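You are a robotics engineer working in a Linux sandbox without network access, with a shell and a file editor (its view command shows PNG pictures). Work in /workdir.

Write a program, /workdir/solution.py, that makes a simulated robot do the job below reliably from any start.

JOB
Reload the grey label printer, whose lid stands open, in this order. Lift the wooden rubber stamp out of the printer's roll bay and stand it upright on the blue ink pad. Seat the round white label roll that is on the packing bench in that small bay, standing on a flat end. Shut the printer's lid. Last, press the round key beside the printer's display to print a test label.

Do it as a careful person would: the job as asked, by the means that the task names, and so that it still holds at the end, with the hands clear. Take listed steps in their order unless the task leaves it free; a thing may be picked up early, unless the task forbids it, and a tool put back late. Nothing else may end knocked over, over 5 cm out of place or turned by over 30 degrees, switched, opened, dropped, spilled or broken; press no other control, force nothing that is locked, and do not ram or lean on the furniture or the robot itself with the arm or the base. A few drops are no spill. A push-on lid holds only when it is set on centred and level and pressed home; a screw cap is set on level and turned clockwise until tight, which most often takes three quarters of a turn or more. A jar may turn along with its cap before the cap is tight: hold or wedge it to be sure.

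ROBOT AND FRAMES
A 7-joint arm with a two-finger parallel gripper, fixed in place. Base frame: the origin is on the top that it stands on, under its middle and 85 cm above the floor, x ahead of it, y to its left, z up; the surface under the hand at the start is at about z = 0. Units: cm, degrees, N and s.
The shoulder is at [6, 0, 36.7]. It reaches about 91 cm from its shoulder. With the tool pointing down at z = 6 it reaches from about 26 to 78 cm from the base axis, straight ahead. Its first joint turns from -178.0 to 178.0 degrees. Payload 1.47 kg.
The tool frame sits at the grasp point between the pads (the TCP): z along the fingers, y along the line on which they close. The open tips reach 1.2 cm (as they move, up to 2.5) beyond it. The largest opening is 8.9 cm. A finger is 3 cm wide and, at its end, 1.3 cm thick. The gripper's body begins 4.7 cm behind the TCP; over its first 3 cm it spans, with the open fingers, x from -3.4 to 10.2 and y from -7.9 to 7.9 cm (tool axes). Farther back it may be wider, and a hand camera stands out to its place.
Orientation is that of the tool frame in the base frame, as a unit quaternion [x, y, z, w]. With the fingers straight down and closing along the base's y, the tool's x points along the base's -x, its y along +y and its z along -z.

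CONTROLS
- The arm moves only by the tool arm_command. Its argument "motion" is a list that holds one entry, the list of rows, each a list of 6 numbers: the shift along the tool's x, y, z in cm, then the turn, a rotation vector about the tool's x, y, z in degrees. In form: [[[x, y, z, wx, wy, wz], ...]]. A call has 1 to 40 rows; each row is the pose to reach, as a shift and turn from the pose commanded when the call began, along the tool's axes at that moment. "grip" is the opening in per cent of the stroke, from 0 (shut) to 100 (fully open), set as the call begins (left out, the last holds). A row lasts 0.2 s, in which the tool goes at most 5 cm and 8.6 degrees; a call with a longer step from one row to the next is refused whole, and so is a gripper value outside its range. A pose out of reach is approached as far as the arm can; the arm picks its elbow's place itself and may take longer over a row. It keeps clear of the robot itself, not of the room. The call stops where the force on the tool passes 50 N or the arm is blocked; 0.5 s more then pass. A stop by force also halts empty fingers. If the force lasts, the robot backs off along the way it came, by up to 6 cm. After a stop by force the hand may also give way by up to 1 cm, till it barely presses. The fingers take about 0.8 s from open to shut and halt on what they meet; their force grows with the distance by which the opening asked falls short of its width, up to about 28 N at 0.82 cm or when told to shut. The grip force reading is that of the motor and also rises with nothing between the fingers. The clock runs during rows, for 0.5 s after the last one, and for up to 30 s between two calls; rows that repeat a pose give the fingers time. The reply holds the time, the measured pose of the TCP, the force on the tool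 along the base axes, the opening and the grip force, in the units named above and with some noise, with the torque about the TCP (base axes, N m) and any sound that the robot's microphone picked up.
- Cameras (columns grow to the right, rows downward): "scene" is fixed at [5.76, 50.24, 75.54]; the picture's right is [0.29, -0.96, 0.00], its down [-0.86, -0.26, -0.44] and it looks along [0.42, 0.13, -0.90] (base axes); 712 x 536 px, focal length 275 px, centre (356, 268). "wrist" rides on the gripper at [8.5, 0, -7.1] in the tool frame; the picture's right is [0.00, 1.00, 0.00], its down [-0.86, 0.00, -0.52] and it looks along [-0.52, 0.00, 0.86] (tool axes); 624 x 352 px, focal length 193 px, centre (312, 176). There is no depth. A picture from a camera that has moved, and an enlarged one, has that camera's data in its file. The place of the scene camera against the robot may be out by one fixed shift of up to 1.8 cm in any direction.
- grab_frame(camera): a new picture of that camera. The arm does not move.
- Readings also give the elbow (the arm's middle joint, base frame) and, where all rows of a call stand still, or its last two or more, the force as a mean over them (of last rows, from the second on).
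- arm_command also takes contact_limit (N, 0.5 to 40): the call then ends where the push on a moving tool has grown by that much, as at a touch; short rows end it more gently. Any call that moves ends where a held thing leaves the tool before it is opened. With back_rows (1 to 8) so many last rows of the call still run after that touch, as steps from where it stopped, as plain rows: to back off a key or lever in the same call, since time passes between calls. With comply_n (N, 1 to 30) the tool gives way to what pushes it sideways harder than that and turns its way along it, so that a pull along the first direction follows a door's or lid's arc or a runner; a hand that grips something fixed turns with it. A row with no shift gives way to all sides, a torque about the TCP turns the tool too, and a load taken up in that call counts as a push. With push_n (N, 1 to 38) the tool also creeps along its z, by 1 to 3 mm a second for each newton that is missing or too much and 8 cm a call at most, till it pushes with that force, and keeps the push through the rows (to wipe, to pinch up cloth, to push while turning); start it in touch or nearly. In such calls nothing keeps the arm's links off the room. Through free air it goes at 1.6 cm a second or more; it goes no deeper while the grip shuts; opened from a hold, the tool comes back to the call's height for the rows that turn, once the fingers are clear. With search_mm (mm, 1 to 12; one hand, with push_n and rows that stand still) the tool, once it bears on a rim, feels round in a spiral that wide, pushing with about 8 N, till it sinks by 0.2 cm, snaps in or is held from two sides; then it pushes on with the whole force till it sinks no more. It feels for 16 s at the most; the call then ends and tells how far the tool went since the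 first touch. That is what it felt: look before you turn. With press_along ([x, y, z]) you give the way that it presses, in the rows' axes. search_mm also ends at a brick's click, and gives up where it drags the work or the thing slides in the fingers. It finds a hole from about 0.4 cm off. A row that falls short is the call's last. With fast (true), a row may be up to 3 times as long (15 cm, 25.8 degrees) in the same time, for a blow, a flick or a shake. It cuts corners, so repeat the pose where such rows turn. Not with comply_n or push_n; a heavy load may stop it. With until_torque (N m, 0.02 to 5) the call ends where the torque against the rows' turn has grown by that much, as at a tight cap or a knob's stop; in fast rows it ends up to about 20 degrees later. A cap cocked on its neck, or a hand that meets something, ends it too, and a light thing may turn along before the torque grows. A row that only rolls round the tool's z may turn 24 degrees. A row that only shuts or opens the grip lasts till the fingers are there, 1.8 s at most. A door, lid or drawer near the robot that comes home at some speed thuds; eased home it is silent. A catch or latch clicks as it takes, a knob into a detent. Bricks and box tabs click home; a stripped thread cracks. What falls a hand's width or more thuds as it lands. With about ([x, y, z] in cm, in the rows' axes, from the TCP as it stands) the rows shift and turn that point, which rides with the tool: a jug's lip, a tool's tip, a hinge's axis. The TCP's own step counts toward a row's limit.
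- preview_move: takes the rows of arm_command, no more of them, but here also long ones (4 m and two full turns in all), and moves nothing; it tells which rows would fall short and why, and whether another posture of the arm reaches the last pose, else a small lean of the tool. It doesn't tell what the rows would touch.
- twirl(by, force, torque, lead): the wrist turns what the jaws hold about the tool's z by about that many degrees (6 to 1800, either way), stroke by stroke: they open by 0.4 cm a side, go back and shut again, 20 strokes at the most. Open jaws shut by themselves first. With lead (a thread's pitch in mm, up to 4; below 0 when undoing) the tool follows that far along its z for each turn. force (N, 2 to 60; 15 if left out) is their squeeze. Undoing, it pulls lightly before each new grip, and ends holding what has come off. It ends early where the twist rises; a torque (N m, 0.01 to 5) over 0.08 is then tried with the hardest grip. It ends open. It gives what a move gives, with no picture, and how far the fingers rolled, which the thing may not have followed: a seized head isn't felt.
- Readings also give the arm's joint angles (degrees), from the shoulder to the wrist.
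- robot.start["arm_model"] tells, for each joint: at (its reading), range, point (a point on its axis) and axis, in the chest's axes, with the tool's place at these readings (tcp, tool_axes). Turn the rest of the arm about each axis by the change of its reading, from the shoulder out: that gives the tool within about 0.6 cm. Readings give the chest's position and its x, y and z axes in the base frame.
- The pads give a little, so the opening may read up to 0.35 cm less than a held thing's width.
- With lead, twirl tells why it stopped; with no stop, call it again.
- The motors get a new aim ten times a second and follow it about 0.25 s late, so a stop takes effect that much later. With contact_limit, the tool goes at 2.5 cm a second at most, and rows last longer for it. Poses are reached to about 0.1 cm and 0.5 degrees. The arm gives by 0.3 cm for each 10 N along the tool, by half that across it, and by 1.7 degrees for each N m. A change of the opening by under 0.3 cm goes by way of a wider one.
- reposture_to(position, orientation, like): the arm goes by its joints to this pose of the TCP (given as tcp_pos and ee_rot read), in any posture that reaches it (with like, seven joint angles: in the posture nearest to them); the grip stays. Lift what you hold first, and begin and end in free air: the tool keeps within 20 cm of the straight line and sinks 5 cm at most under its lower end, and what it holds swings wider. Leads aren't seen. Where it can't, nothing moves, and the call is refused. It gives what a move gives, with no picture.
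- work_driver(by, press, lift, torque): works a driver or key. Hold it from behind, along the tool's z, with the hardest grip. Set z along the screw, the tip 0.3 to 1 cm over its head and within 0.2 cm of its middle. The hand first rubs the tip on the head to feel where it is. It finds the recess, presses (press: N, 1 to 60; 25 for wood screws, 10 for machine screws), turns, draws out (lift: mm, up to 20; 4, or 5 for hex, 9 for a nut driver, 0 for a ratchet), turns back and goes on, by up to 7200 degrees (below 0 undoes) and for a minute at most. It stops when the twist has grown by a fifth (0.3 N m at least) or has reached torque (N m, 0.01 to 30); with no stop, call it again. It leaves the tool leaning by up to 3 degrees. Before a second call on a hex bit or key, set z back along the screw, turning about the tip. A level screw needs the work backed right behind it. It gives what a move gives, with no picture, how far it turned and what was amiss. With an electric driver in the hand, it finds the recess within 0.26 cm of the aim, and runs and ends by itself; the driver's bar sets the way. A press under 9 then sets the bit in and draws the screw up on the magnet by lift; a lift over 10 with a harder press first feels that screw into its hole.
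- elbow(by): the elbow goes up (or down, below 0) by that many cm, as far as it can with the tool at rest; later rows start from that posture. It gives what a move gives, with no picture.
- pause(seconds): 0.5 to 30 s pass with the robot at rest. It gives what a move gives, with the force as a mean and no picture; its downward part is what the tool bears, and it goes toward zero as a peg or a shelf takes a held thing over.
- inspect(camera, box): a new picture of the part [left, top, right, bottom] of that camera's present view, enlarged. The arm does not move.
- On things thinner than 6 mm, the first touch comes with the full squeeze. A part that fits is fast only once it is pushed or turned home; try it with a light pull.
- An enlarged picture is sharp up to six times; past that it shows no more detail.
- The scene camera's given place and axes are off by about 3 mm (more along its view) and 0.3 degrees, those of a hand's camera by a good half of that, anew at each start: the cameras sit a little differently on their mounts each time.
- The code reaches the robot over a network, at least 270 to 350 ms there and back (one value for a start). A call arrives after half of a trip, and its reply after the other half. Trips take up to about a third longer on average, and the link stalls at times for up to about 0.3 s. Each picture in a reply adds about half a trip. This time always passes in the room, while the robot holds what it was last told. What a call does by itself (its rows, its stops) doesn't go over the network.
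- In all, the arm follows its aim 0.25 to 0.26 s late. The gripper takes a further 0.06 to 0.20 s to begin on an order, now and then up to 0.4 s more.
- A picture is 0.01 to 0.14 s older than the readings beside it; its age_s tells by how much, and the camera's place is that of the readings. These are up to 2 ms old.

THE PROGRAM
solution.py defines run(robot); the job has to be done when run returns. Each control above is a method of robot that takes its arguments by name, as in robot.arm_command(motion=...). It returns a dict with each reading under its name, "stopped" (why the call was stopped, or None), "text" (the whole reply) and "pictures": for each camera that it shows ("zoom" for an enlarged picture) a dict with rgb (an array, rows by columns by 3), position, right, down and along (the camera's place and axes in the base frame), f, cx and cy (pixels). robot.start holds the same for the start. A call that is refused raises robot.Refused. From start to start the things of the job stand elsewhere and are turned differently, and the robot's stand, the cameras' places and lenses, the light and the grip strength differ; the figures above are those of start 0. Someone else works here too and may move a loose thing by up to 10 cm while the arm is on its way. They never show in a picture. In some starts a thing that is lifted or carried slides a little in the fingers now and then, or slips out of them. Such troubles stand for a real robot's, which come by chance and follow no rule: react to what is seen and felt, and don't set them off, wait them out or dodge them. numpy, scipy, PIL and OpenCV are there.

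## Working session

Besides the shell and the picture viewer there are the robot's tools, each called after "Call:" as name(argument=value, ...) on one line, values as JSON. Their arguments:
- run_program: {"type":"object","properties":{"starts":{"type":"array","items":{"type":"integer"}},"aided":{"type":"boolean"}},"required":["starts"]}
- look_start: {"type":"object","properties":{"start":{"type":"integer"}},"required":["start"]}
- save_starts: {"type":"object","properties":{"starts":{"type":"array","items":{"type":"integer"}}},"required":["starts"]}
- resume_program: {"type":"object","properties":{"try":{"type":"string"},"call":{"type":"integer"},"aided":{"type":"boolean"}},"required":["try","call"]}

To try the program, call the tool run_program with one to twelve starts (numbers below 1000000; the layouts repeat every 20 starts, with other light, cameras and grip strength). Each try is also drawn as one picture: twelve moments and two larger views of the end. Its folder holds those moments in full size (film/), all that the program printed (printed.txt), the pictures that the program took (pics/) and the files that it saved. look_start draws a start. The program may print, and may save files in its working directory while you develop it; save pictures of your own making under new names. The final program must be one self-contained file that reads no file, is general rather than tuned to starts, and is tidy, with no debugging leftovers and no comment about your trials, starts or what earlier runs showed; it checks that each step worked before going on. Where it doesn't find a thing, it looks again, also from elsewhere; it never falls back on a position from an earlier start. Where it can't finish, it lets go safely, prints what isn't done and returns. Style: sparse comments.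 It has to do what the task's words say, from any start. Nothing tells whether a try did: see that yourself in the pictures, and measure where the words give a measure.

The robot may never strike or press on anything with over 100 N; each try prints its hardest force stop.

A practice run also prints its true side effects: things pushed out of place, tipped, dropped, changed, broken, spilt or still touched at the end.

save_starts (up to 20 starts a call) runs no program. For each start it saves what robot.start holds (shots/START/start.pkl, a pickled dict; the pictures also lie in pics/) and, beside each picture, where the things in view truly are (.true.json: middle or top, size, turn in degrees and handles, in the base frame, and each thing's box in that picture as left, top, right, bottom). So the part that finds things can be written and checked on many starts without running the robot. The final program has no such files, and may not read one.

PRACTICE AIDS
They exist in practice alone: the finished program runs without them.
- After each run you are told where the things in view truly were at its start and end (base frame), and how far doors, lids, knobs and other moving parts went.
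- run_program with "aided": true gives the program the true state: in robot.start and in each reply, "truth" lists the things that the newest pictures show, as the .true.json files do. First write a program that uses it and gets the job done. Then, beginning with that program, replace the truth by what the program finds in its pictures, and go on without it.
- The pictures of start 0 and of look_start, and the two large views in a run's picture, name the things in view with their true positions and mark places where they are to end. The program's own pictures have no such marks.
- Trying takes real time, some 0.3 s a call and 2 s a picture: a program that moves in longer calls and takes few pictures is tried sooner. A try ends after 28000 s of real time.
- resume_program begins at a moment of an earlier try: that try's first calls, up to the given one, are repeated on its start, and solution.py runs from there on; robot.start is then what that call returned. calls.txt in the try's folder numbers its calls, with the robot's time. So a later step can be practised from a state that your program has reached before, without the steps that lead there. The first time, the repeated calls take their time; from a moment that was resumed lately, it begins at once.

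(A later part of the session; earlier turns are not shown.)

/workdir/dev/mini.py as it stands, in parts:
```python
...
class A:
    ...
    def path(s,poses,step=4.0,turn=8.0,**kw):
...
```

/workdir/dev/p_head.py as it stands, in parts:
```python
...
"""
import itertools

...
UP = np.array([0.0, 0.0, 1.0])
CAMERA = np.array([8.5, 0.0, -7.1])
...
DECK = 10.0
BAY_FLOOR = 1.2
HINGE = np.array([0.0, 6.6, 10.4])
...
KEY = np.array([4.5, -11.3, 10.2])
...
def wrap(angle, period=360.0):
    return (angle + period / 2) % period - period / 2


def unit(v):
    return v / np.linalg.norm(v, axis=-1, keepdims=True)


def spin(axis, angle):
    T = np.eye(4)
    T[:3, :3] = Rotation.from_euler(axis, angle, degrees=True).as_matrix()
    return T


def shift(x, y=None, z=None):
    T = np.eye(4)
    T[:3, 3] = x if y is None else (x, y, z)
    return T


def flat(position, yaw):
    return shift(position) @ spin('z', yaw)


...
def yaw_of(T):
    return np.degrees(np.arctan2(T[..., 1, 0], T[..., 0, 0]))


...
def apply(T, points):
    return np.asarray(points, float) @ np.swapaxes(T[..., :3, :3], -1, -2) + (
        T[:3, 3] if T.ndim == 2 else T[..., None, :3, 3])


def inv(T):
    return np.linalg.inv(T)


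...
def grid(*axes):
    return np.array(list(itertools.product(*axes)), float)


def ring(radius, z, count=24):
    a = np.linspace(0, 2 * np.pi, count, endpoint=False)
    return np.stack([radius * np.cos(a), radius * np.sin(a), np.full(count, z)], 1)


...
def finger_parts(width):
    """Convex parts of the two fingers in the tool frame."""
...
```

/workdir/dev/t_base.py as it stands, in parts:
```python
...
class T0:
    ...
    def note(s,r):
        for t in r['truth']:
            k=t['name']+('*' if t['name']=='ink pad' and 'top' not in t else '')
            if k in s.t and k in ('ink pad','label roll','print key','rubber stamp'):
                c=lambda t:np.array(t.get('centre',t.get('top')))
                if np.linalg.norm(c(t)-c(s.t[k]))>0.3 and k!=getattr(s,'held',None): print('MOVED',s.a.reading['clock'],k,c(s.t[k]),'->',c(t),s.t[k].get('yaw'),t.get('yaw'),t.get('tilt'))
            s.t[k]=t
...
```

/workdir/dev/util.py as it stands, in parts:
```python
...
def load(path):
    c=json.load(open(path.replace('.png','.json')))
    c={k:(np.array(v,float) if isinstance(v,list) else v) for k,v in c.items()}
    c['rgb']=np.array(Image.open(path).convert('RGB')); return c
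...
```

View /tmp/m1.png

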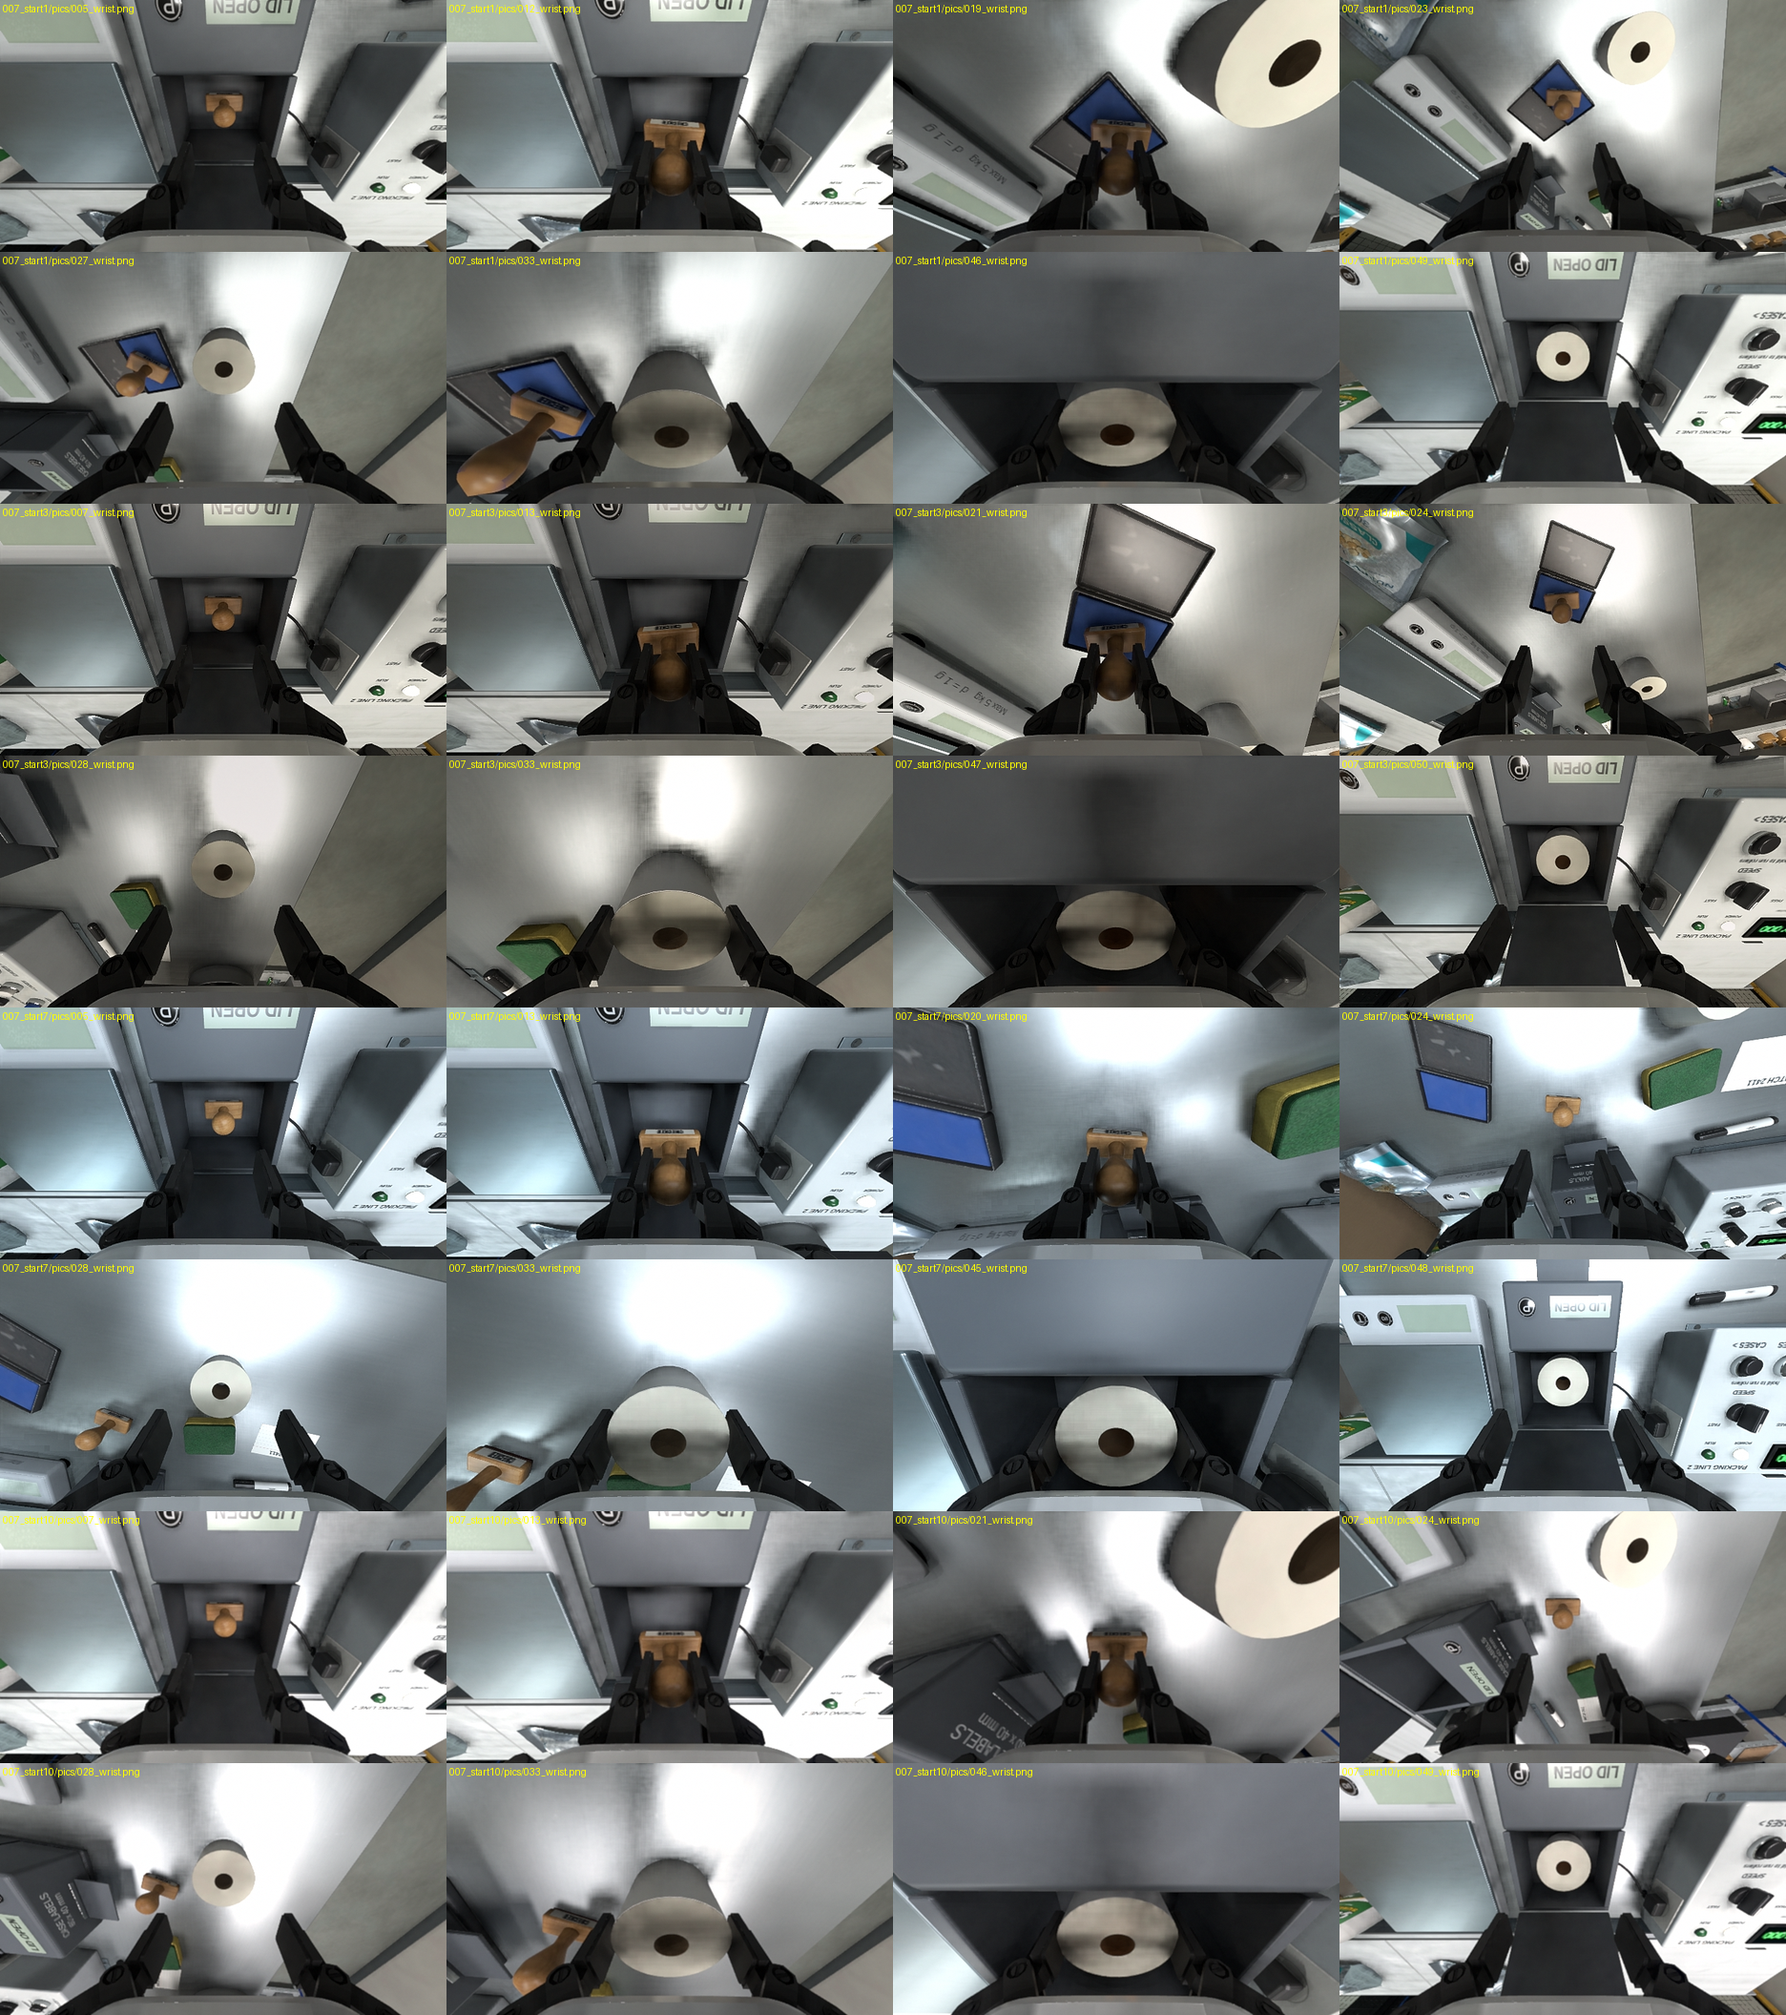

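```bash
cd /workdir; cat runs/007_start1/pics/005_wrist.json; echo; ls runs/004_start9/pics | grep png | tr '\n' ' '; echo; ls runs/006_start9/pics | grep png | tr '\n' ' '; echo; head -30 runs/007_start1/calls.txt | cut -c1-200; python - <<'E'
import pickle
s=pickle.load(open('shots/0/start.pkl','rb'))
print({k:(v if k!='rgb' else v.shape) for k,v in s['pictures']['wrist'].items()})
E
```

```text
{"position": [12.55, 58.19, 24.44], "right": [-0.7084, -0.7058, -0.0034], "down": [-0.6073, 0.6072, 0.5124], "along": [-0.3595, 0.3651, -0.8588], "f": 193.0, "cx": 312.0, "cy": 176.0, "age_s": 0.026}
000_scene.png 000_wrist.png 011_wrist.png 013_wrist.png 016_zoom.png 019_zoom.png 024_wrist.png 029_wrist.png 038_wrist.png 042_wrist.png 045_wrist.png 049_wrist.png 056_zoom.png 060_zoom.png 064_zoom.png 067_zoom.png 071_zoom.png 075_zoom.png 078_zoom.png 
000_scene.png 000_wrist.png 008_wrist.png 009_zoom.png 013_wrist.png 014_zoom.png 018_wrist.png 019_zoom.png 023_wrist.png 024_zoom.png 028_wrist.png 029_zoom.png 033_wrist.png 034_zoom.png 038_wrist.png 039_zoom.png 089_wrist.png 090_zoom.png 093_wrist.png 094_zoom.png 098_wrist.png 099_zoom.png 103_wrist.png 104_zoom.png 107_wrist.png 108_zoom.png 112_wrist.png 113_zoom.png 116_wrist.png 117_zoom.png 121_wrist.png 125_wrist.png 128_wrist.png 130_wrist.png 132_wrist.png 134_wrist.png 136_wrist.png 139_wrist.png 141_wrist.png 143_wrist.png 144_zoom.png 147_wrist.png 148_zoom.png 
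1 1.3 s arm_command
2 6.5 s arm_command
3 10.9 s arm_command
4 11.3 s grab_frame
5 13.1 s arm_command
6 16.3 s arm_command
7 17.8 s arm_command
8 19.8 s arm_command
9 20.2 s grab_frame
10 23.1 s arm_command
11 23.4 s grab_frame
12 27.2 s arm_command
13 27.5 s grab_frame
14 30.3 s arm_command
15 30.6 s grab_frame
16 32.3 s arm_command
17 34.4 s arm_command
18 34.8 s grab_frame
19 37.1 s arm_command
20 40.2 s arm_command
21 40.5 s grab_frame
22 41.9 s arm_command
23 43.2 s arm_command
24 44.4 s arm_command
25 48.0 s arm_command
26 48.4 s grab_frame
27 50.3 s arm_command
28 52.3 s arm_command
29 52.7 s grab_frame
30 55.8 s arm_command
{'position': array([39.13, 24.21, 47.81]), 'right': array([0.0015, 1.    , 0.    ]), 'down': array([ 0.8557, -0.0012,  0.5174]), 'along': array([ 5.174e-01, -7.000e-04, -8.557e-01]), 'f': 193.0, 'cx': 312.0, 'cy': 176.0, 'age_s': 0.024, 'rgb': (352, 624, 3)}
```

```bash
cd /workdir; cat > /tmp/a.py <<'E'
import pickle,sys,json
sys.path.insert(0,'dev')
from p_head import *
for i in range(20):
    s=pickle.load(open(f'shots/{i}/start.pkl','rb')); w=s['pictures']['wrist']
    T=shift(s['tcp_pos']); T[:3,:3]=Rotation.from_quat(s['ee_rot']).as_matrix()
    tr={t['name']:t for t in json.load(open(f'shots/{i}/pics/000_scene.true.json'))['things']}
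    print(i,apply(inv(T),w['position']).round(1),(T[:3,:3].T@w['along']).round(2),w['f'],w['rgb'].shape[:2],s['pictures']['scene']['f'],s['pictures']['scene']['rgb'].shape[:2],s['tcp_pos'],len(tr))
E
python /tmp/a.py
```

```text
0 [ 8.5  0.  -7.1] [-0.52 -0.    0.86] 193.0 (352, 624) 275.4 (536, 712) [47.6, 24.2, 40.74] 5
1 [ 8.5  0.  -7.1] [-0.52 -0.    0.86] 193.0 (352, 624) 306.1 (536, 712) [25.57, 33.3, 39.75] 6
2 [ 8.4 -0.  -7.1] [-0.52 -0.    0.86] 193.0 (352, 624) 238.6 (536, 712) [35.79, 28.07, 38.99] 7
3 [ 8.5 -0.  -7.1] [-0.52 -0.    0.86] 193.0 (352, 624) 322.7 (536, 712) [22.22, 34.2, 40.73] 16
4 [ 8.5  0.  -7.1] [-0.52 -0.    0.86] 193.0 (352, 624) 282.8 (536, 712) [-10.67, 38.35, 36.2] 16
5 [ 8.4  0.1 -7. ] [-0.52 -0.    0.86] 193.0 (352, 624) 315.3 (536, 712) [-2.82, 45.15, 39.81] 16
6 [ 8.5 -0.1 -7.1] [-0.52 -0.    0.86] 193.0 (352, 624) 277.2 (536, 712) [-3.53, 42.21, 40.68] 16
7 [ 8.5 -0.  -7.1] [-0.52  0.    0.85] 193.0 (352, 624) 352.9 (536, 712) [37.28, 11.93, 40.75] 13
8 [ 8.5 -0.  -7.1] [-0.52  0.    0.86] 193.0 (352, 624) 259.2 (536, 712) [34.89, 25.73, 45.34] 5
9 [ 8.5 -0.  -7.1] [-0.52  0.    0.86] 193.0 (352, 624) 276.4 (536, 712) [39.58, 24.0, 41.22] 10
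10 [ 8.6 -0.  -7.1] [-0.52 -0.    0.86] 193.0 (352, 624) 292.2 (536, 712) [39.14, 30.9, 44.63] 10
11 [ 8.5 -0.  -7. ] [-0.52 -0.    0.86] 193.0 (352, 624) 276.9 (536, 712) [14.26, 38.57, 41.13] 16
12 [ 8.5  0.  -7.1] [-0.52  0.    0.86] 193.0 (352, 624) 276.4 (536, 712) [37.1, 38.38, 38.27] 9
13 [ 8.6  0.  -7.1] [-0.52 -0.    0.86] 193.0 (352, 624) 286.4 (536, 712) [11.22, 37.06, 44.07] 11
14 [ 8.5  0.  -7.1] [-0.52  0.    0.86] 193.0 (352, 624) 252.1 (536, 712) [10.13, 50.7, 41.65] 16
15 [ 8.5  0.  -7. ] [-0.52  0.    0.86] 193.0 (352, 624) 272.4 (536, 712) [41.56, 19.44, 32.7] 16
16 [ 8.5 -0.  -7.1] [-0.52  0.    0.86] 193.0 (352, 624) 309.8 (536, 712) [24.48, 43.76, 36.61] 16
17 [ 8.5  0.  -7.1] [-0.52 -0.    0.86] 193.0 (352, 624) 321.1 (536, 712) [34.54, 40.72, 41.99] 7
18 [ 8.5 -0.  -7.1] [-0.52 -0.    0.86] 193.0 (352, 624) 307.2 (536, 712) [35.59, -28.63, 43.14] 5
19 [ 8.5 -0.  -7.1] [-0.52 -0.    0.86] 193.0 (352, 624) 238.6 (536, 712) [30.04, 20.87, 46.11] 6
```

```bash
cd /workdir; cat > dev/p_view.py <<'E'


def blur(image, sigma):
    return cv2.GaussianBlur(image, (0, 0), sigma)


def ramp(x, low, high):
    return np.clip((x - low) / (high - low), 0, 1)


def blobs(mask, least):
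    """Pixels (column, row) of each connected patch of a mask, largest first."""
    count, labels, stats, _ = cv2.connectedComponentsWithStats(mask.astype(np.uint8))
    order = 1 + np.argsort(-stats[1:count, cv2.CC_STAT_AREA])
    return [np.argwhere(labels == i)[:, ::-1].astype(float)
            for i in order[:60] if stats[i, cv2.CC_STAT_AREA] >= least]


class View:
    """A picture with its camera; 'free' is 1 where the hand doesn't hide the room."""

    def __init__(self, picture, hand=None, width=None):
        self.rgb = np.asarray(picture['rgb'], np.float32)
        self.position = np.array(picture['position'], float)
        self.axes = np.array([picture[name] for name in ('right', 'down', 'along')], float)
        self.f = float(picture['f'])
        self.centre = np.array([picture['cx'], picture['cy']]) - 0.5
        self.free = np.ones(self.rgb.shape[:2], np.float32)
        self.edge_maps = {}
        if hand is not None:
            palm = grid((-3.4, 3.4), (-5, 5), (-4.6, -6.5))
            for part in finger_parts(width) + [palm]:
                part = (part[:, None] + grid(*[(-0.2, 0.2)] * 3)).reshape(-1, 3)
                corners = np.clip(self.project(apply(hand, part)), -9000, 9000).astype(np.int32)
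                cv2.fillConvexPoly(self.free, cv2.convexHull(corners), 0)

    def project(self, points):
        d = (np.asarray(points) - self.position) @ self.axes.T
        return self.centre + self.f * d[..., :2] / np.maximum(d[..., 2:], 0.3)

    def rays(self, pixels):
        d = (np.asarray(pixels) - self.centre) / self.f
        return unit(d @ self.axes[:2] + self.axes[2])

    def at_height(self, pixels, z):
        rays = self.rays(pixels)
        return self.position + rays * (z - self.position[2]) / np.minimum(rays[..., 2:], -0.02)

    def pixels_per_cm(self, point):
        return self.f / max(np.dot(point - self.position, self.axes[2]), 1.0)

    def sample(self, image, pixels):
        shape = pixels.shape[:-1]
        flat_pixels = np.resize(pixels.astype(np.float32), (-(-pixels.size // 2048), 1024, 2))
        values = cv2.remap(image, flat_pixels, None, cv2.INTER_LINEAR)
        return values.reshape(-1, *image.shape[2:])[:pixels.size // 2].reshape(shape + image.shape[2:])

    def read(self, image, points):
        return self.sample(image, self.project(points))

    def sees(self, points):
        return float(self.read(self.free, points).mean())

    @cached_property
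    def colour(self):
        """Logarithms of red, green and blue, less the picture's colour cast."""
        logs = np.log(blur(self.rgb, 0.6) + 8)
        tint = (logs - logs[..., 1:2])[::4, ::4]
        usable = ((self.free > 0) & (self.rgb.max(-1) < 245) & (self.rgb.min(-1) > 25))[::4, ::4]
        return logs - (np.clip(np.median(tint[usable], 0), -0.25, 0.25) if usable.sum() > 50 else 0)

    @cached_property
    def light(self):
        return self.colour.mean(-1)

    @cached_property
    def orange(self):
        r, g, b = np.moveaxis(self.colour, -1, 0)
        return ramp(r - b, 0.2, 0.5) * ramp((r - g) / np.maximum(r - b, 0.1), 0.1, 0.25)

    @cached_property
    def blue(self):
        r, g, b = np.moveaxis(self.colour, -1, 0)
        return ramp(b - r, 0.25, 0.55) * ramp((b - g) / np.maximum(b - r, 0.1), 0.15, 0.35)

    def edges(self, sigma):
        """Strength of the edges, with their doubled direction, whatever the local contrast."""
        if sigma not in self.edge_maps:
            smooth = blur(np.log(self.rgb + 20), sigma)
            gx, gy = (cv2.Sobel(smooth, cv2.CV_32F, *d) * (sigma / 8) for d in ((1, 0), (0, 1)))
            energy = (gx * gx + gy * gy).mean(-1)
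            scale = self.free / (energy + 2 * blur(energy, 2.5 * sigma) + 0.015 ** 2)
            self.edge_maps[sigma] = np.dstack([(gx * gx - gy * gy).mean(-1) * scale,
                                               2 * (gx * gy).mean(-1) * scale])
        return self.edge_maps[sigma]

    def edge_match(self, points, tangents, width):
        """For each point of a curve, how well an edge of the picture runs along it."""
        pixels = self.project(points)
        x, y = np.moveaxis(self.project(points + 0.05 * tangents) - pixels, -1, 0)
        wanted = width * self.pixels_per_cm(points.reshape(-1, 3)[0])
        sigma = float(np.clip(1.5 ** round(np.log(wanted) / np.log(1.5)), 1, 12))
        c, s = np.moveaxis(self.sample(self.edges(sigma), pixels), -1, 0)
        return (c * (y * y - x * x) - s * 2 * x * y) / (x * x + y * y + 1e-9)


def nudged(T, steps):
    """T shifted by steps[:, :3] and turned about its origin by the rotation vectors steps[:, 3:]."""
    out = np.tile(T, (len(steps), 1, 1))
    out[:, :3, :3] = Rotation.from_rotvec(steps[:, 3:], degrees=True).as_matrix() @ T[:3, :3]
    out[:, :3, 3] += steps[:, :3]
    return out


def refine(score, T, spread, rounds=8, count=120):
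    """Climbs to the pose with the best score by random trials, from the given spread per axis."""
    random = np.random.default_rng(0)
    spread = np.array(spread, float)
    mean, shape = np.zeros(6), np.eye(6)
    weights = np.log(count // 6 + 1) - np.log(np.arange(1, count // 6 + 1))
    weights /= weights.sum()
    for _ in range(rounds):
        steps = random.standard_normal((count, 6)) @ np.linalg.cholesky(shape).T
        steps[0] = 0
        best = steps[np.argsort(-score(nudged(T, (mean + steps) * spread)))[:len(weights)]]
        mean = mean + weights @ best
        shape = 0.25 * shape + 0.75 * (best.T * weights) @ best
    T = nudged(T, (mean * spread)[None])
    return T[0], float(score(T)[0])


def outline(corners, z, step=0.8, closed=True):
    """Points and tangents along a level polygon."""
    corners = np.array([(x, y, z) for x, y in corners + corners[:closed]], float)
    parts = []
    for a, b in zip(corners, corners[1:]):
        count = int(np.ceil(np.linalg.norm(b - a) / step))
        parts += [np.hstack([a + (b - a) * (i + 0.5) / count, unit(b - a)]) for i in range(count)]
    return np.array(parts)


def circle(radius, centre, count):
    return np.hstack([ring(radius, 0, count) + centre, np.cross(UP, ring(1, 0, count))])


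def curve_match(views, poses, curve, width):
    points, tangents = apply(poses, curve[:, :3]), curve[:, 3:] @ np.swapaxes(poses[:, :3, :3], 1, 2)
    return np.mean([view.edge_match(points, tangents, width).mean(-1) for view in views], 0)


def contrast(views, poses, bright, dark, full):
    """From -1 to 1: how much brighter each of the first points is than its partner."""
    return np.mean([np.clip((view.read(view.light, apply(poses, bright))
                             - view.read(view.light, apply(poses, dark))) / full, -1, 1).mean(-1)
                    for view in views], 0)
E
cat > dev/p_printer.py <<'E'


DISPLAY = [(-6.0, -12.35), (1.5, -12.35), (1.5, -9.95), (-6.0, -9.95)]
PRINTER_EDGES = np.vstack([
    outline(DISPLAY, DECK, 0.5), circle(1.0, KEY, 10),
    outline([(-6.6, 5.5), (-6.6, -5.8), (6.6, -5.8), (6.6, 5.5)], DECK, 1.0, False),
    outline([(-7.4, 6.0), (-7.4, -14.05), (7.4, -14.05), (7.4, 6.0)], DECK - 0.1, 1.5, False)])
ON_DISPLAY = grid(np.linspace(-5.2, 0.7, 5), (-11.9, -10.4), (DECK,))
BY_DISPLAY = grid(np.linspace(-5.2, 0.7, 5), (-13.2, -8.5), (DECK,))


def printer_score(views, width):
    return lambda poses: (curve_match(views, poses, PRINTER_EDGES, width)
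                          + 0.15 * contrast(views, poses, ON_DISPLAY, BY_DISPLAY, 0.4))


def fit_printer(views, guess, slack):
    """The printer's pose near a guess that is about slack cm off, and how well it fits."""
    for width in (0.6, 0.3, 0.1):
        if slack > width:
            guess, quality = refine(printer_score(views, width), guess, (slack, slack, slack, 0, 0, 4 * slack))
            slack = width
    return guess, quality


def printer_guesses(view, heights=(-7.0, -3.5, 0.0, 3.5)):
    """Poses of a printer round each orange spot of a stamp's size, with their scores."""
    guesses = []
    for spot in blobs(view.orange * view.free > 0.5, 6):
        middle = view.at_height(spot.mean(0), BAY_FLOOR + 2)
        area = len(spot) / view.pixels_per_cm(middle) ** 2
        if not 3 < area < 90 or np.linalg.norm(middle) > 115:
            continue
        poses = np.array([flat(view.at_height(spot.mean(0), z + 4.5) + (x, y, -4.5), 0)
                          for z, x, y in grid(heights, (-1.5, 0, 1.5), (-1.5, 0, 1.5))])
        poses = (poses[:, None] @ np.array([spin('z', yaw) for yaw in range(0, 360, 6)])).reshape(-1, 4, 4)
        scores = printer_score([view], 0.6)(poses)
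        for _ in range(3):
            best = poses[scores.argmax()]
            guesses.append(fit_printer([view], best, 0.8))
            scores[np.abs(wrap(yaw_of(poses) - yaw_of(best))) < 30] = -1
    return guesses
E
sed -i 's/^import itertools$/import itertools\nfrom functools import cached_property/' dev/p_head.py
cat > dev/ds.py <<'E'
"""dev helpers: load the program's parts and the saved pictures"""
import json,glob,pickle,os,re,sys,time
from PIL import Image
PARTS=['p_head','p_view','p_printer','p_things','p_arm','p_plan','p_job']
for _p in PARTS:
    if os.path.exists(f'/workdir/dev/{_p}.py'): exec(compile(open(f'/workdir/dev/{_p}.py').read(),_p,'exec'))
np.set_printoptions(suppress=True,precision=2,linewidth=200)
def pic(path):
    c=json.load(open(path.replace('.png','.json'))); c['rgb']=np.array(Image.open(path).convert('RGB')); return c
def hand_of(c):
    y=np.array(c['right']); a=np.radians(31.1); z=np.array(c['along'])*np.cos(a)-np.array(c['down'])*np.sin(a)
    T=np.eye(4); T[:3,:3]=np.stack([np.cross(y,z),y,z],1); T[:3,3]=np.array(c['position'])-T[:3,:3]@CAMERA; return T
def view(path,width=8.9):
    c=pic(path)
    return View(c,hand_of(c),width) if 'wrist' in path else View(c)
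def truth0(n):
    t={}
    for cam in ('wrist','scene'):
        for x in json.load(open(f'/workdir/shots/{n%20}/pics/000_{cam}.true.json'))['things']: t[x['name']+('*' if x['name']=='ink pad' and 'top' not in x else '')]=x
    return t
def printer0(n):
    t=truth0(n); s=t['rubber stamp']; k=np.array(t['print key']['centre']); c=np.array(s['centre'])
    yaw=wrap(np.degrees(np.arctan2(*(k-c)[1::-1]))-np.degrees(np.arctan2(KEY[1],KEY[0])))
    yaw=round(yaw/45)*45
    p=np.array(t['printer lid']['pivot']); o=(p-flat((0,0,0),yaw)[:3,:3]@HINGE+k-flat((0,0,0),yaw)[:3,:3]@(KEY-[0,0,.2])+c-[0,0,5.1])/3
    return flat(o,yaw)
def err(T,R):
    return np.r_[apply(inv(R),T[:3,3]),wrap(yaw_of(T)-yaw_of(R))]
def draw(v,sets,box=None,sc=3):
    im=cv2.resize(v.rgb.astype(np.uint8),None,fx=sc,fy=sc,interpolation=cv2.INTER_CUBIC)
    for pts,col in sets:
        for p in (v.project(pts)+0.5)*sc: cv2.circle(im,(int(p[0]),int(p[1])),1,col,-1)
    if box is not None:
        c,r=box; r=int(r*v.pixels_per_cm(c)*sc); p=(v.project(c)*sc)
        im=cv2.getRectSubPix(im,(2*r,2*r),(float(p[0]),float(p[1]))); im=cv2.resize(im,(360,360),interpolation=cv2.INTER_AREA)
    return im
def sheet(ims,cols,out):
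    h=max(i.shape[0] for i in ims); w=max(i.shape[1] for i in ims); M=np.zeros((h*-(-len(ims)//cols),w*cols,3),np.uint8)
    for k,i in enumerate(ims): M[k//cols*h:k//cols*h+i.shape[0],k%cols*w:k%cols*w+i.shape[1]]=i
    Image.fromarray(M).save(out)
E
cat > /tmp/a.py <<'E'
exec(open('/workdir/dev/ds.py').read())
for n in range(20):
    P=printer0(n); out=[]
    for cam in ('scene','wrist'):
        t=time.time(); v=view(f'shots/{n}/pics/000_{cam}.png'); g=sorted(printer_guesses(v),key=lambda x:-x[1])
        ok=[np.abs(err(T,P)[:2]).max()<6 and abs(err(T,P)[3])<15 for T,q in g]
        good=[(err(T,P),round(q,2)) for (T,q),o in zip(g,ok) if o][:1]; bad=[round(q,2) for (T,q),o in zip(g,ok) if not o][:1]
        out.append(f'{cam} n={len(g)} {good} bad {bad} {time.time()-t:.1f}s'.replace('array',''))
    print(n,*out)
E
python /tmp/a.py
```

```text
0 scene n=3 [(([0.08, 0.55, 0.04, 0.18]), 0.56)] bad [0.32] 0.8s wrist n=3 [] bad [0.08] 0.3s
1 scene n=15 [(([ 1.06,  0.37,  0.36, -0.11]), 0.62)] bad [0.37] 1.4s wrist n=6 [(([ 0.58, -0.09, -0.59, -0.28]), 0.45)] bad [0.2] 0.6s
2 scene n=27 [(([ 0.92,  0.63,  0.22, -0.08]), 0.57)] bad [0.28] 2.3s wrist n=3 [] bad [0.11] 0.3s
3 scene n=12 [(([1.65, 0.18, 0.25, 0.51]), 0.56)] bad [0.25] 1.1s wrist n=6 [(([ 0.13, -0.25, -0.49,  0.44]), 0.56)] bad [0.27] 0.6s
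4 scene n=15 [(([ 0.15, -0.9 , -0.5 , -0.29]), 0.59)] bad [0.32] 1.3s wrist n=9 [(([-2.88,  0.73,  3.34, -0.93]), 0.32)] bad [0.22] 0.8s
5 scene n=9 [(([-0.94,  0.89,  0.98, -0.02]), 0.62)] bad [0.39] 1.0s wrist n=9 [(([-0.07, -0.05, -0.11,  0.58]), 0.53)] bad [0.34] 0.8s
6 scene n=15 [(([ 0.91, -0.49,  0.18, -0.3 ]), 0.61)] bad [0.37] 1.4s wrist n=9 [(([ 0.07, -0.12,  0.15,  0.97]), 0.51)] bad [0.38] 0.8s
7 scene n=15 [(([ 1.21, -0.83, -0.39,  0.37]), 0.48)] bad [0.29] 1.5s wrist n=12 [(([-0.01, -0.43,  0.2 ,  0.42]), 0.57)] bad [0.31] 1.0s
8 scene n=12 [(([-0.21, -1.3 ,  0.37, -0.03]), 0.61)] bad [0.4] 1.1s wrist n=3 [] bad [0.11] 0.3s
9 scene n=6 [(([-1.13,  0.76,  0.77,  0.43]), 0.58)] bad [0.37] 0.7s wrist n=3 [(([ 0.44,  0.26, -1.1 ,  0.69]), 0.56)] bad [0.24] 0.4s
10 scene n=3 [(([ 0.45, -0.75,  0.45,  0.34]), 0.58)] bad [0.27] 0.5s wrist n=3 [(([-0.13, -0.09, -0.03,  0.26]), 0.56)] bad [0.28] 0.4s
11 scene n=12 [(([0.18, 0.69, 0.53, 0.24]), 0.56)] bad [0.39] 1.2s wrist n=9 [(([-0.15, -0.26, -0.08,  0.5 ]), 0.51)] bad [0.29] 0.8s
12 scene n=15 [(([-0.8 , -0.5 ,  0.32,  0.21]), 0.58)] bad [0.29] 1.3s wrist n=9 [(([ 0.22, -0.04, -0.19,  0.24]), 0.61)] bad [0.35] 0.8s
13 scene n=12 [(([-0.61, -1.34,  0.46, -0.17]), 0.6)] bad [0.4] 1.2s wrist n=3 [(([-0.04,  0.16, -0.29, -0.05]), 0.56)] bad [0.31] 0.4s
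14 scene n=15 [(([-0.76, -1.37,  1.02,  0.16]), 0.57)] bad [0.35] 1.9s wrist n=15 [(([ 0.8 , -0.36, -0.69,  0.54]), 0.48)] bad [0.33] 1.5s
15 scene n=21 [(([-1.2 ,  0.38,  1.97, -0.73]), 0.47)] bad [0.34] 1.9s wrist n=9 [(([ 0.09, -0.11,  0.27,  0.11]), 0.55)] bad [0.29] 0.9s
16 scene n=6 [(([ 0.51,  0.58, -0.07,  0.31]), 0.56)] bad [0.33] 0.8s wrist n=6 [(([-0.37,  0.01,  0.37,  0.17]), 0.54)] bad [0.29] 0.8s
17 scene n=18 [(([-0.78, -1.19,  0.25, -0.01]), 0.63)] bad [0.42] 1.8s wrist n=0 [] bad [] 0.0s
18 scene n=6 [(([-1.1 ,  1.24,  0.72, -0.07]), 0.5)] bad [0.27] 0.7s wrist n=6 [(([ 0.42, -0.73,  0.75, -0.46]), 0.45)] bad [0.21] 0.6s
19 scene n=21 [(([ 0.68,  0.99,  0.02, -0.4 ]), 0.57)] bad [0.34] 1.9s wrist n=0 [] bad [] 0.0s
```

```bash
cd /workdir; cat > /tmp/a.py <<'E'
exec(open('/workdir/dev/ds.py').read())
P=printer0(9); ims=[]; rng=np.random.default_rng(1); vs=[]
for f in sorted(glob.glob('runs/006_start9/pics/0[0-3]*_[wz]*.png'))[1:]+sorted(glob.glob('runs/006_start9/pics/09*_[wz]*.png')):
    v=view(f); G=nudged(P,np.array([[*rng.uniform(-1.5,1.5,3),0,0,3]]))[0]
    t=time.time(); T,q=fit_printer([v],G,1.5); print(f[-13:],apply(inv(P),v.position).round(),int(v.f),err(T,P),round(q,2),round(time.time()-t,2))
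    ims.append(draw(v,[(apply(T,PRINTER_EDGES[:,:3]),(255,0,0))],(apply(P,(0,-5,10)),13)))
sheet(ims,5,'/tmp/m1.png')
for n in (0,1,2,3,4,5,6,7,8,10,11,12):
    P=printer0(n); fs=sorted(glob.glob(f'runs/007_start{n}/pics/*wrist.png'))
    for f in (fs[1],fs[-1]):
        v=view(f); G=nudged(P,np.array([[*rng.uniform(-1.5,1.5,3),0,0,3]]))[0]; T,q=fit_printer([v],G,1.5); print(n,err(T,P),round(q,2),end=' | ')
    print()
E
python /tmp/a.py
```

```text
008_wrist.png [ 0. -6. 33.] 193 [-0.09  0.02 -0.24  0.  ] 0.6 0.2
/009_zoom.png [ 0. -6. 33.] 329 [-0.09  0.03 -0.11 -0.02] 0.59 0.23
013_wrist.png [-10.  -8.  33.] 193 [-0.15  0.07 -0.11  0.52] 0.56 0.2
/014_zoom.png [-10.  -8.  33.] 339 [-0.16  0.07 -0.1   0.51] 0.58 0.21
018_wrist.png [  0. -28.  28.] 193 [-0.12  0.14 -0.12  0.09] 0.56 0.2
/019_zoom.png [  0. -28.  28.] 446 [-0.14  0.18 -0.11  0.24] 0.58 0.24
023_wrist.png [ 0. -6. 33.] 193 [-0.07 -0.26 -0.2  -0.09] 0.58 0.27
/024_zoom.png [ 0. -6. 33.] 333 [-0.11 -0.26 -0.25  0.16] 0.61 0.34
028_wrist.png [-22.  -6.  25.] 193 [ 0.14 -0.25 -0.39  0.59] 0.56 0.28
/029_zoom.png [-22.  -6.  25.] 381 [ 0.1  -0.23 -0.34  0.62] 0.59 0.3
033_wrist.png [-22.   3.  27.] 193 [-0.01 -0.18 -0.2   0.62] 0.54 0.18
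/034_zoom.png [-22.   3.  27.] 348 [ 0.06 -0.24 -0.27  0.7 ] 0.55 0.21
038_wrist.png [14. -8. 33.] 193 [-0.14 -0.3  -0.26 -0.13] 0.56 0.17
/039_zoom.png [14. -8. 33.] 388 [-0.14 -0.28 -0.23 -0.02] 0.6 0.19
/090_zoom.png [ 0. -6. 33.] 328 [ 0.53  0.4   1.61 -0.4 ] 0.42 0.2
093_wrist.png [-10.  -8.  33.] 193 [-0.91  0.37  2.18 -0.61] 0.4 0.21
/094_zoom.png [-10.  -8.  33.] 343 [-0.89  0.37  2.15 -0.69] 0.41 0.2
098_wrist.png [ -0. -28.  28.] 193 [ 0.05  0.01  0.03 -0.48] 0.41 0.17
/099_zoom.png [ -0. -28.  28.] 446 [ 0.07  0.06 -0.02 -0.64] 0.41 0.25
0 [ 0.08 -0.14 -0.07 -0.22] 0.4 | 0 [-2.14  3.61 -5.17  0.9 ] 0.2 | 
1 [-0.04 -0.04 -0.24 -0.22] 0.39 | 1 [-0.06 -0.04 -0.15 -0.09] 0.53 | 
2 [-0.12 -0.15  0.08 -0.27] 0.4 | 2 [-0.14 -0.12  0.08 -0.24] 0.5 | 
3 [-0.04 -0.22 -0.16 -0.09] 0.41 | 3 [-0.02 -0.17 -0.08 -0.  ] 0.53 | 
4 [ 0.08 -0.12  0.21  0.13] 0.4 | 4 [ 0.07 -0.09  0.33  0.33] 0.52 | 
5 [ 0.04 -0.2  -0.36 -0.21] 0.39 | 5 [ 0.03 -0.14 -0.33 -0.11] 0.5 | 
6 [-0.19 -0.03 -0.03  0.  ] 0.41 | 6 [-0.23  0.02  0.02  0.43] 0.52 | 
7 [-0.03 -0.09 -0.11 -0.07] 0.42 | 7 [-0.07  0.01 -0.04  0.02] 0.61 | 
8 [-0.06 -0.2  -0.11 -0.31] 0.4 | 8 [-0.08 -0.12 -0.15  0.01] 0.5 | 
10 [-0.14 -0.16 -0.11 -0.09] 0.4 | 10 [-0.13 -0.14 -0.09 -0.09] 0.5 | 
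11 [ 0.01 -0.58  0.   -0.16] 0.4 | 11 [ 0.04 -0.54  0.11 -0.09] 0.44 | 
12 [-0.11 -0.14 -0.28 -0.08] 0.41 | 12 [-0.12 -0.19 -0.23  0.22] 0.6 | 
```

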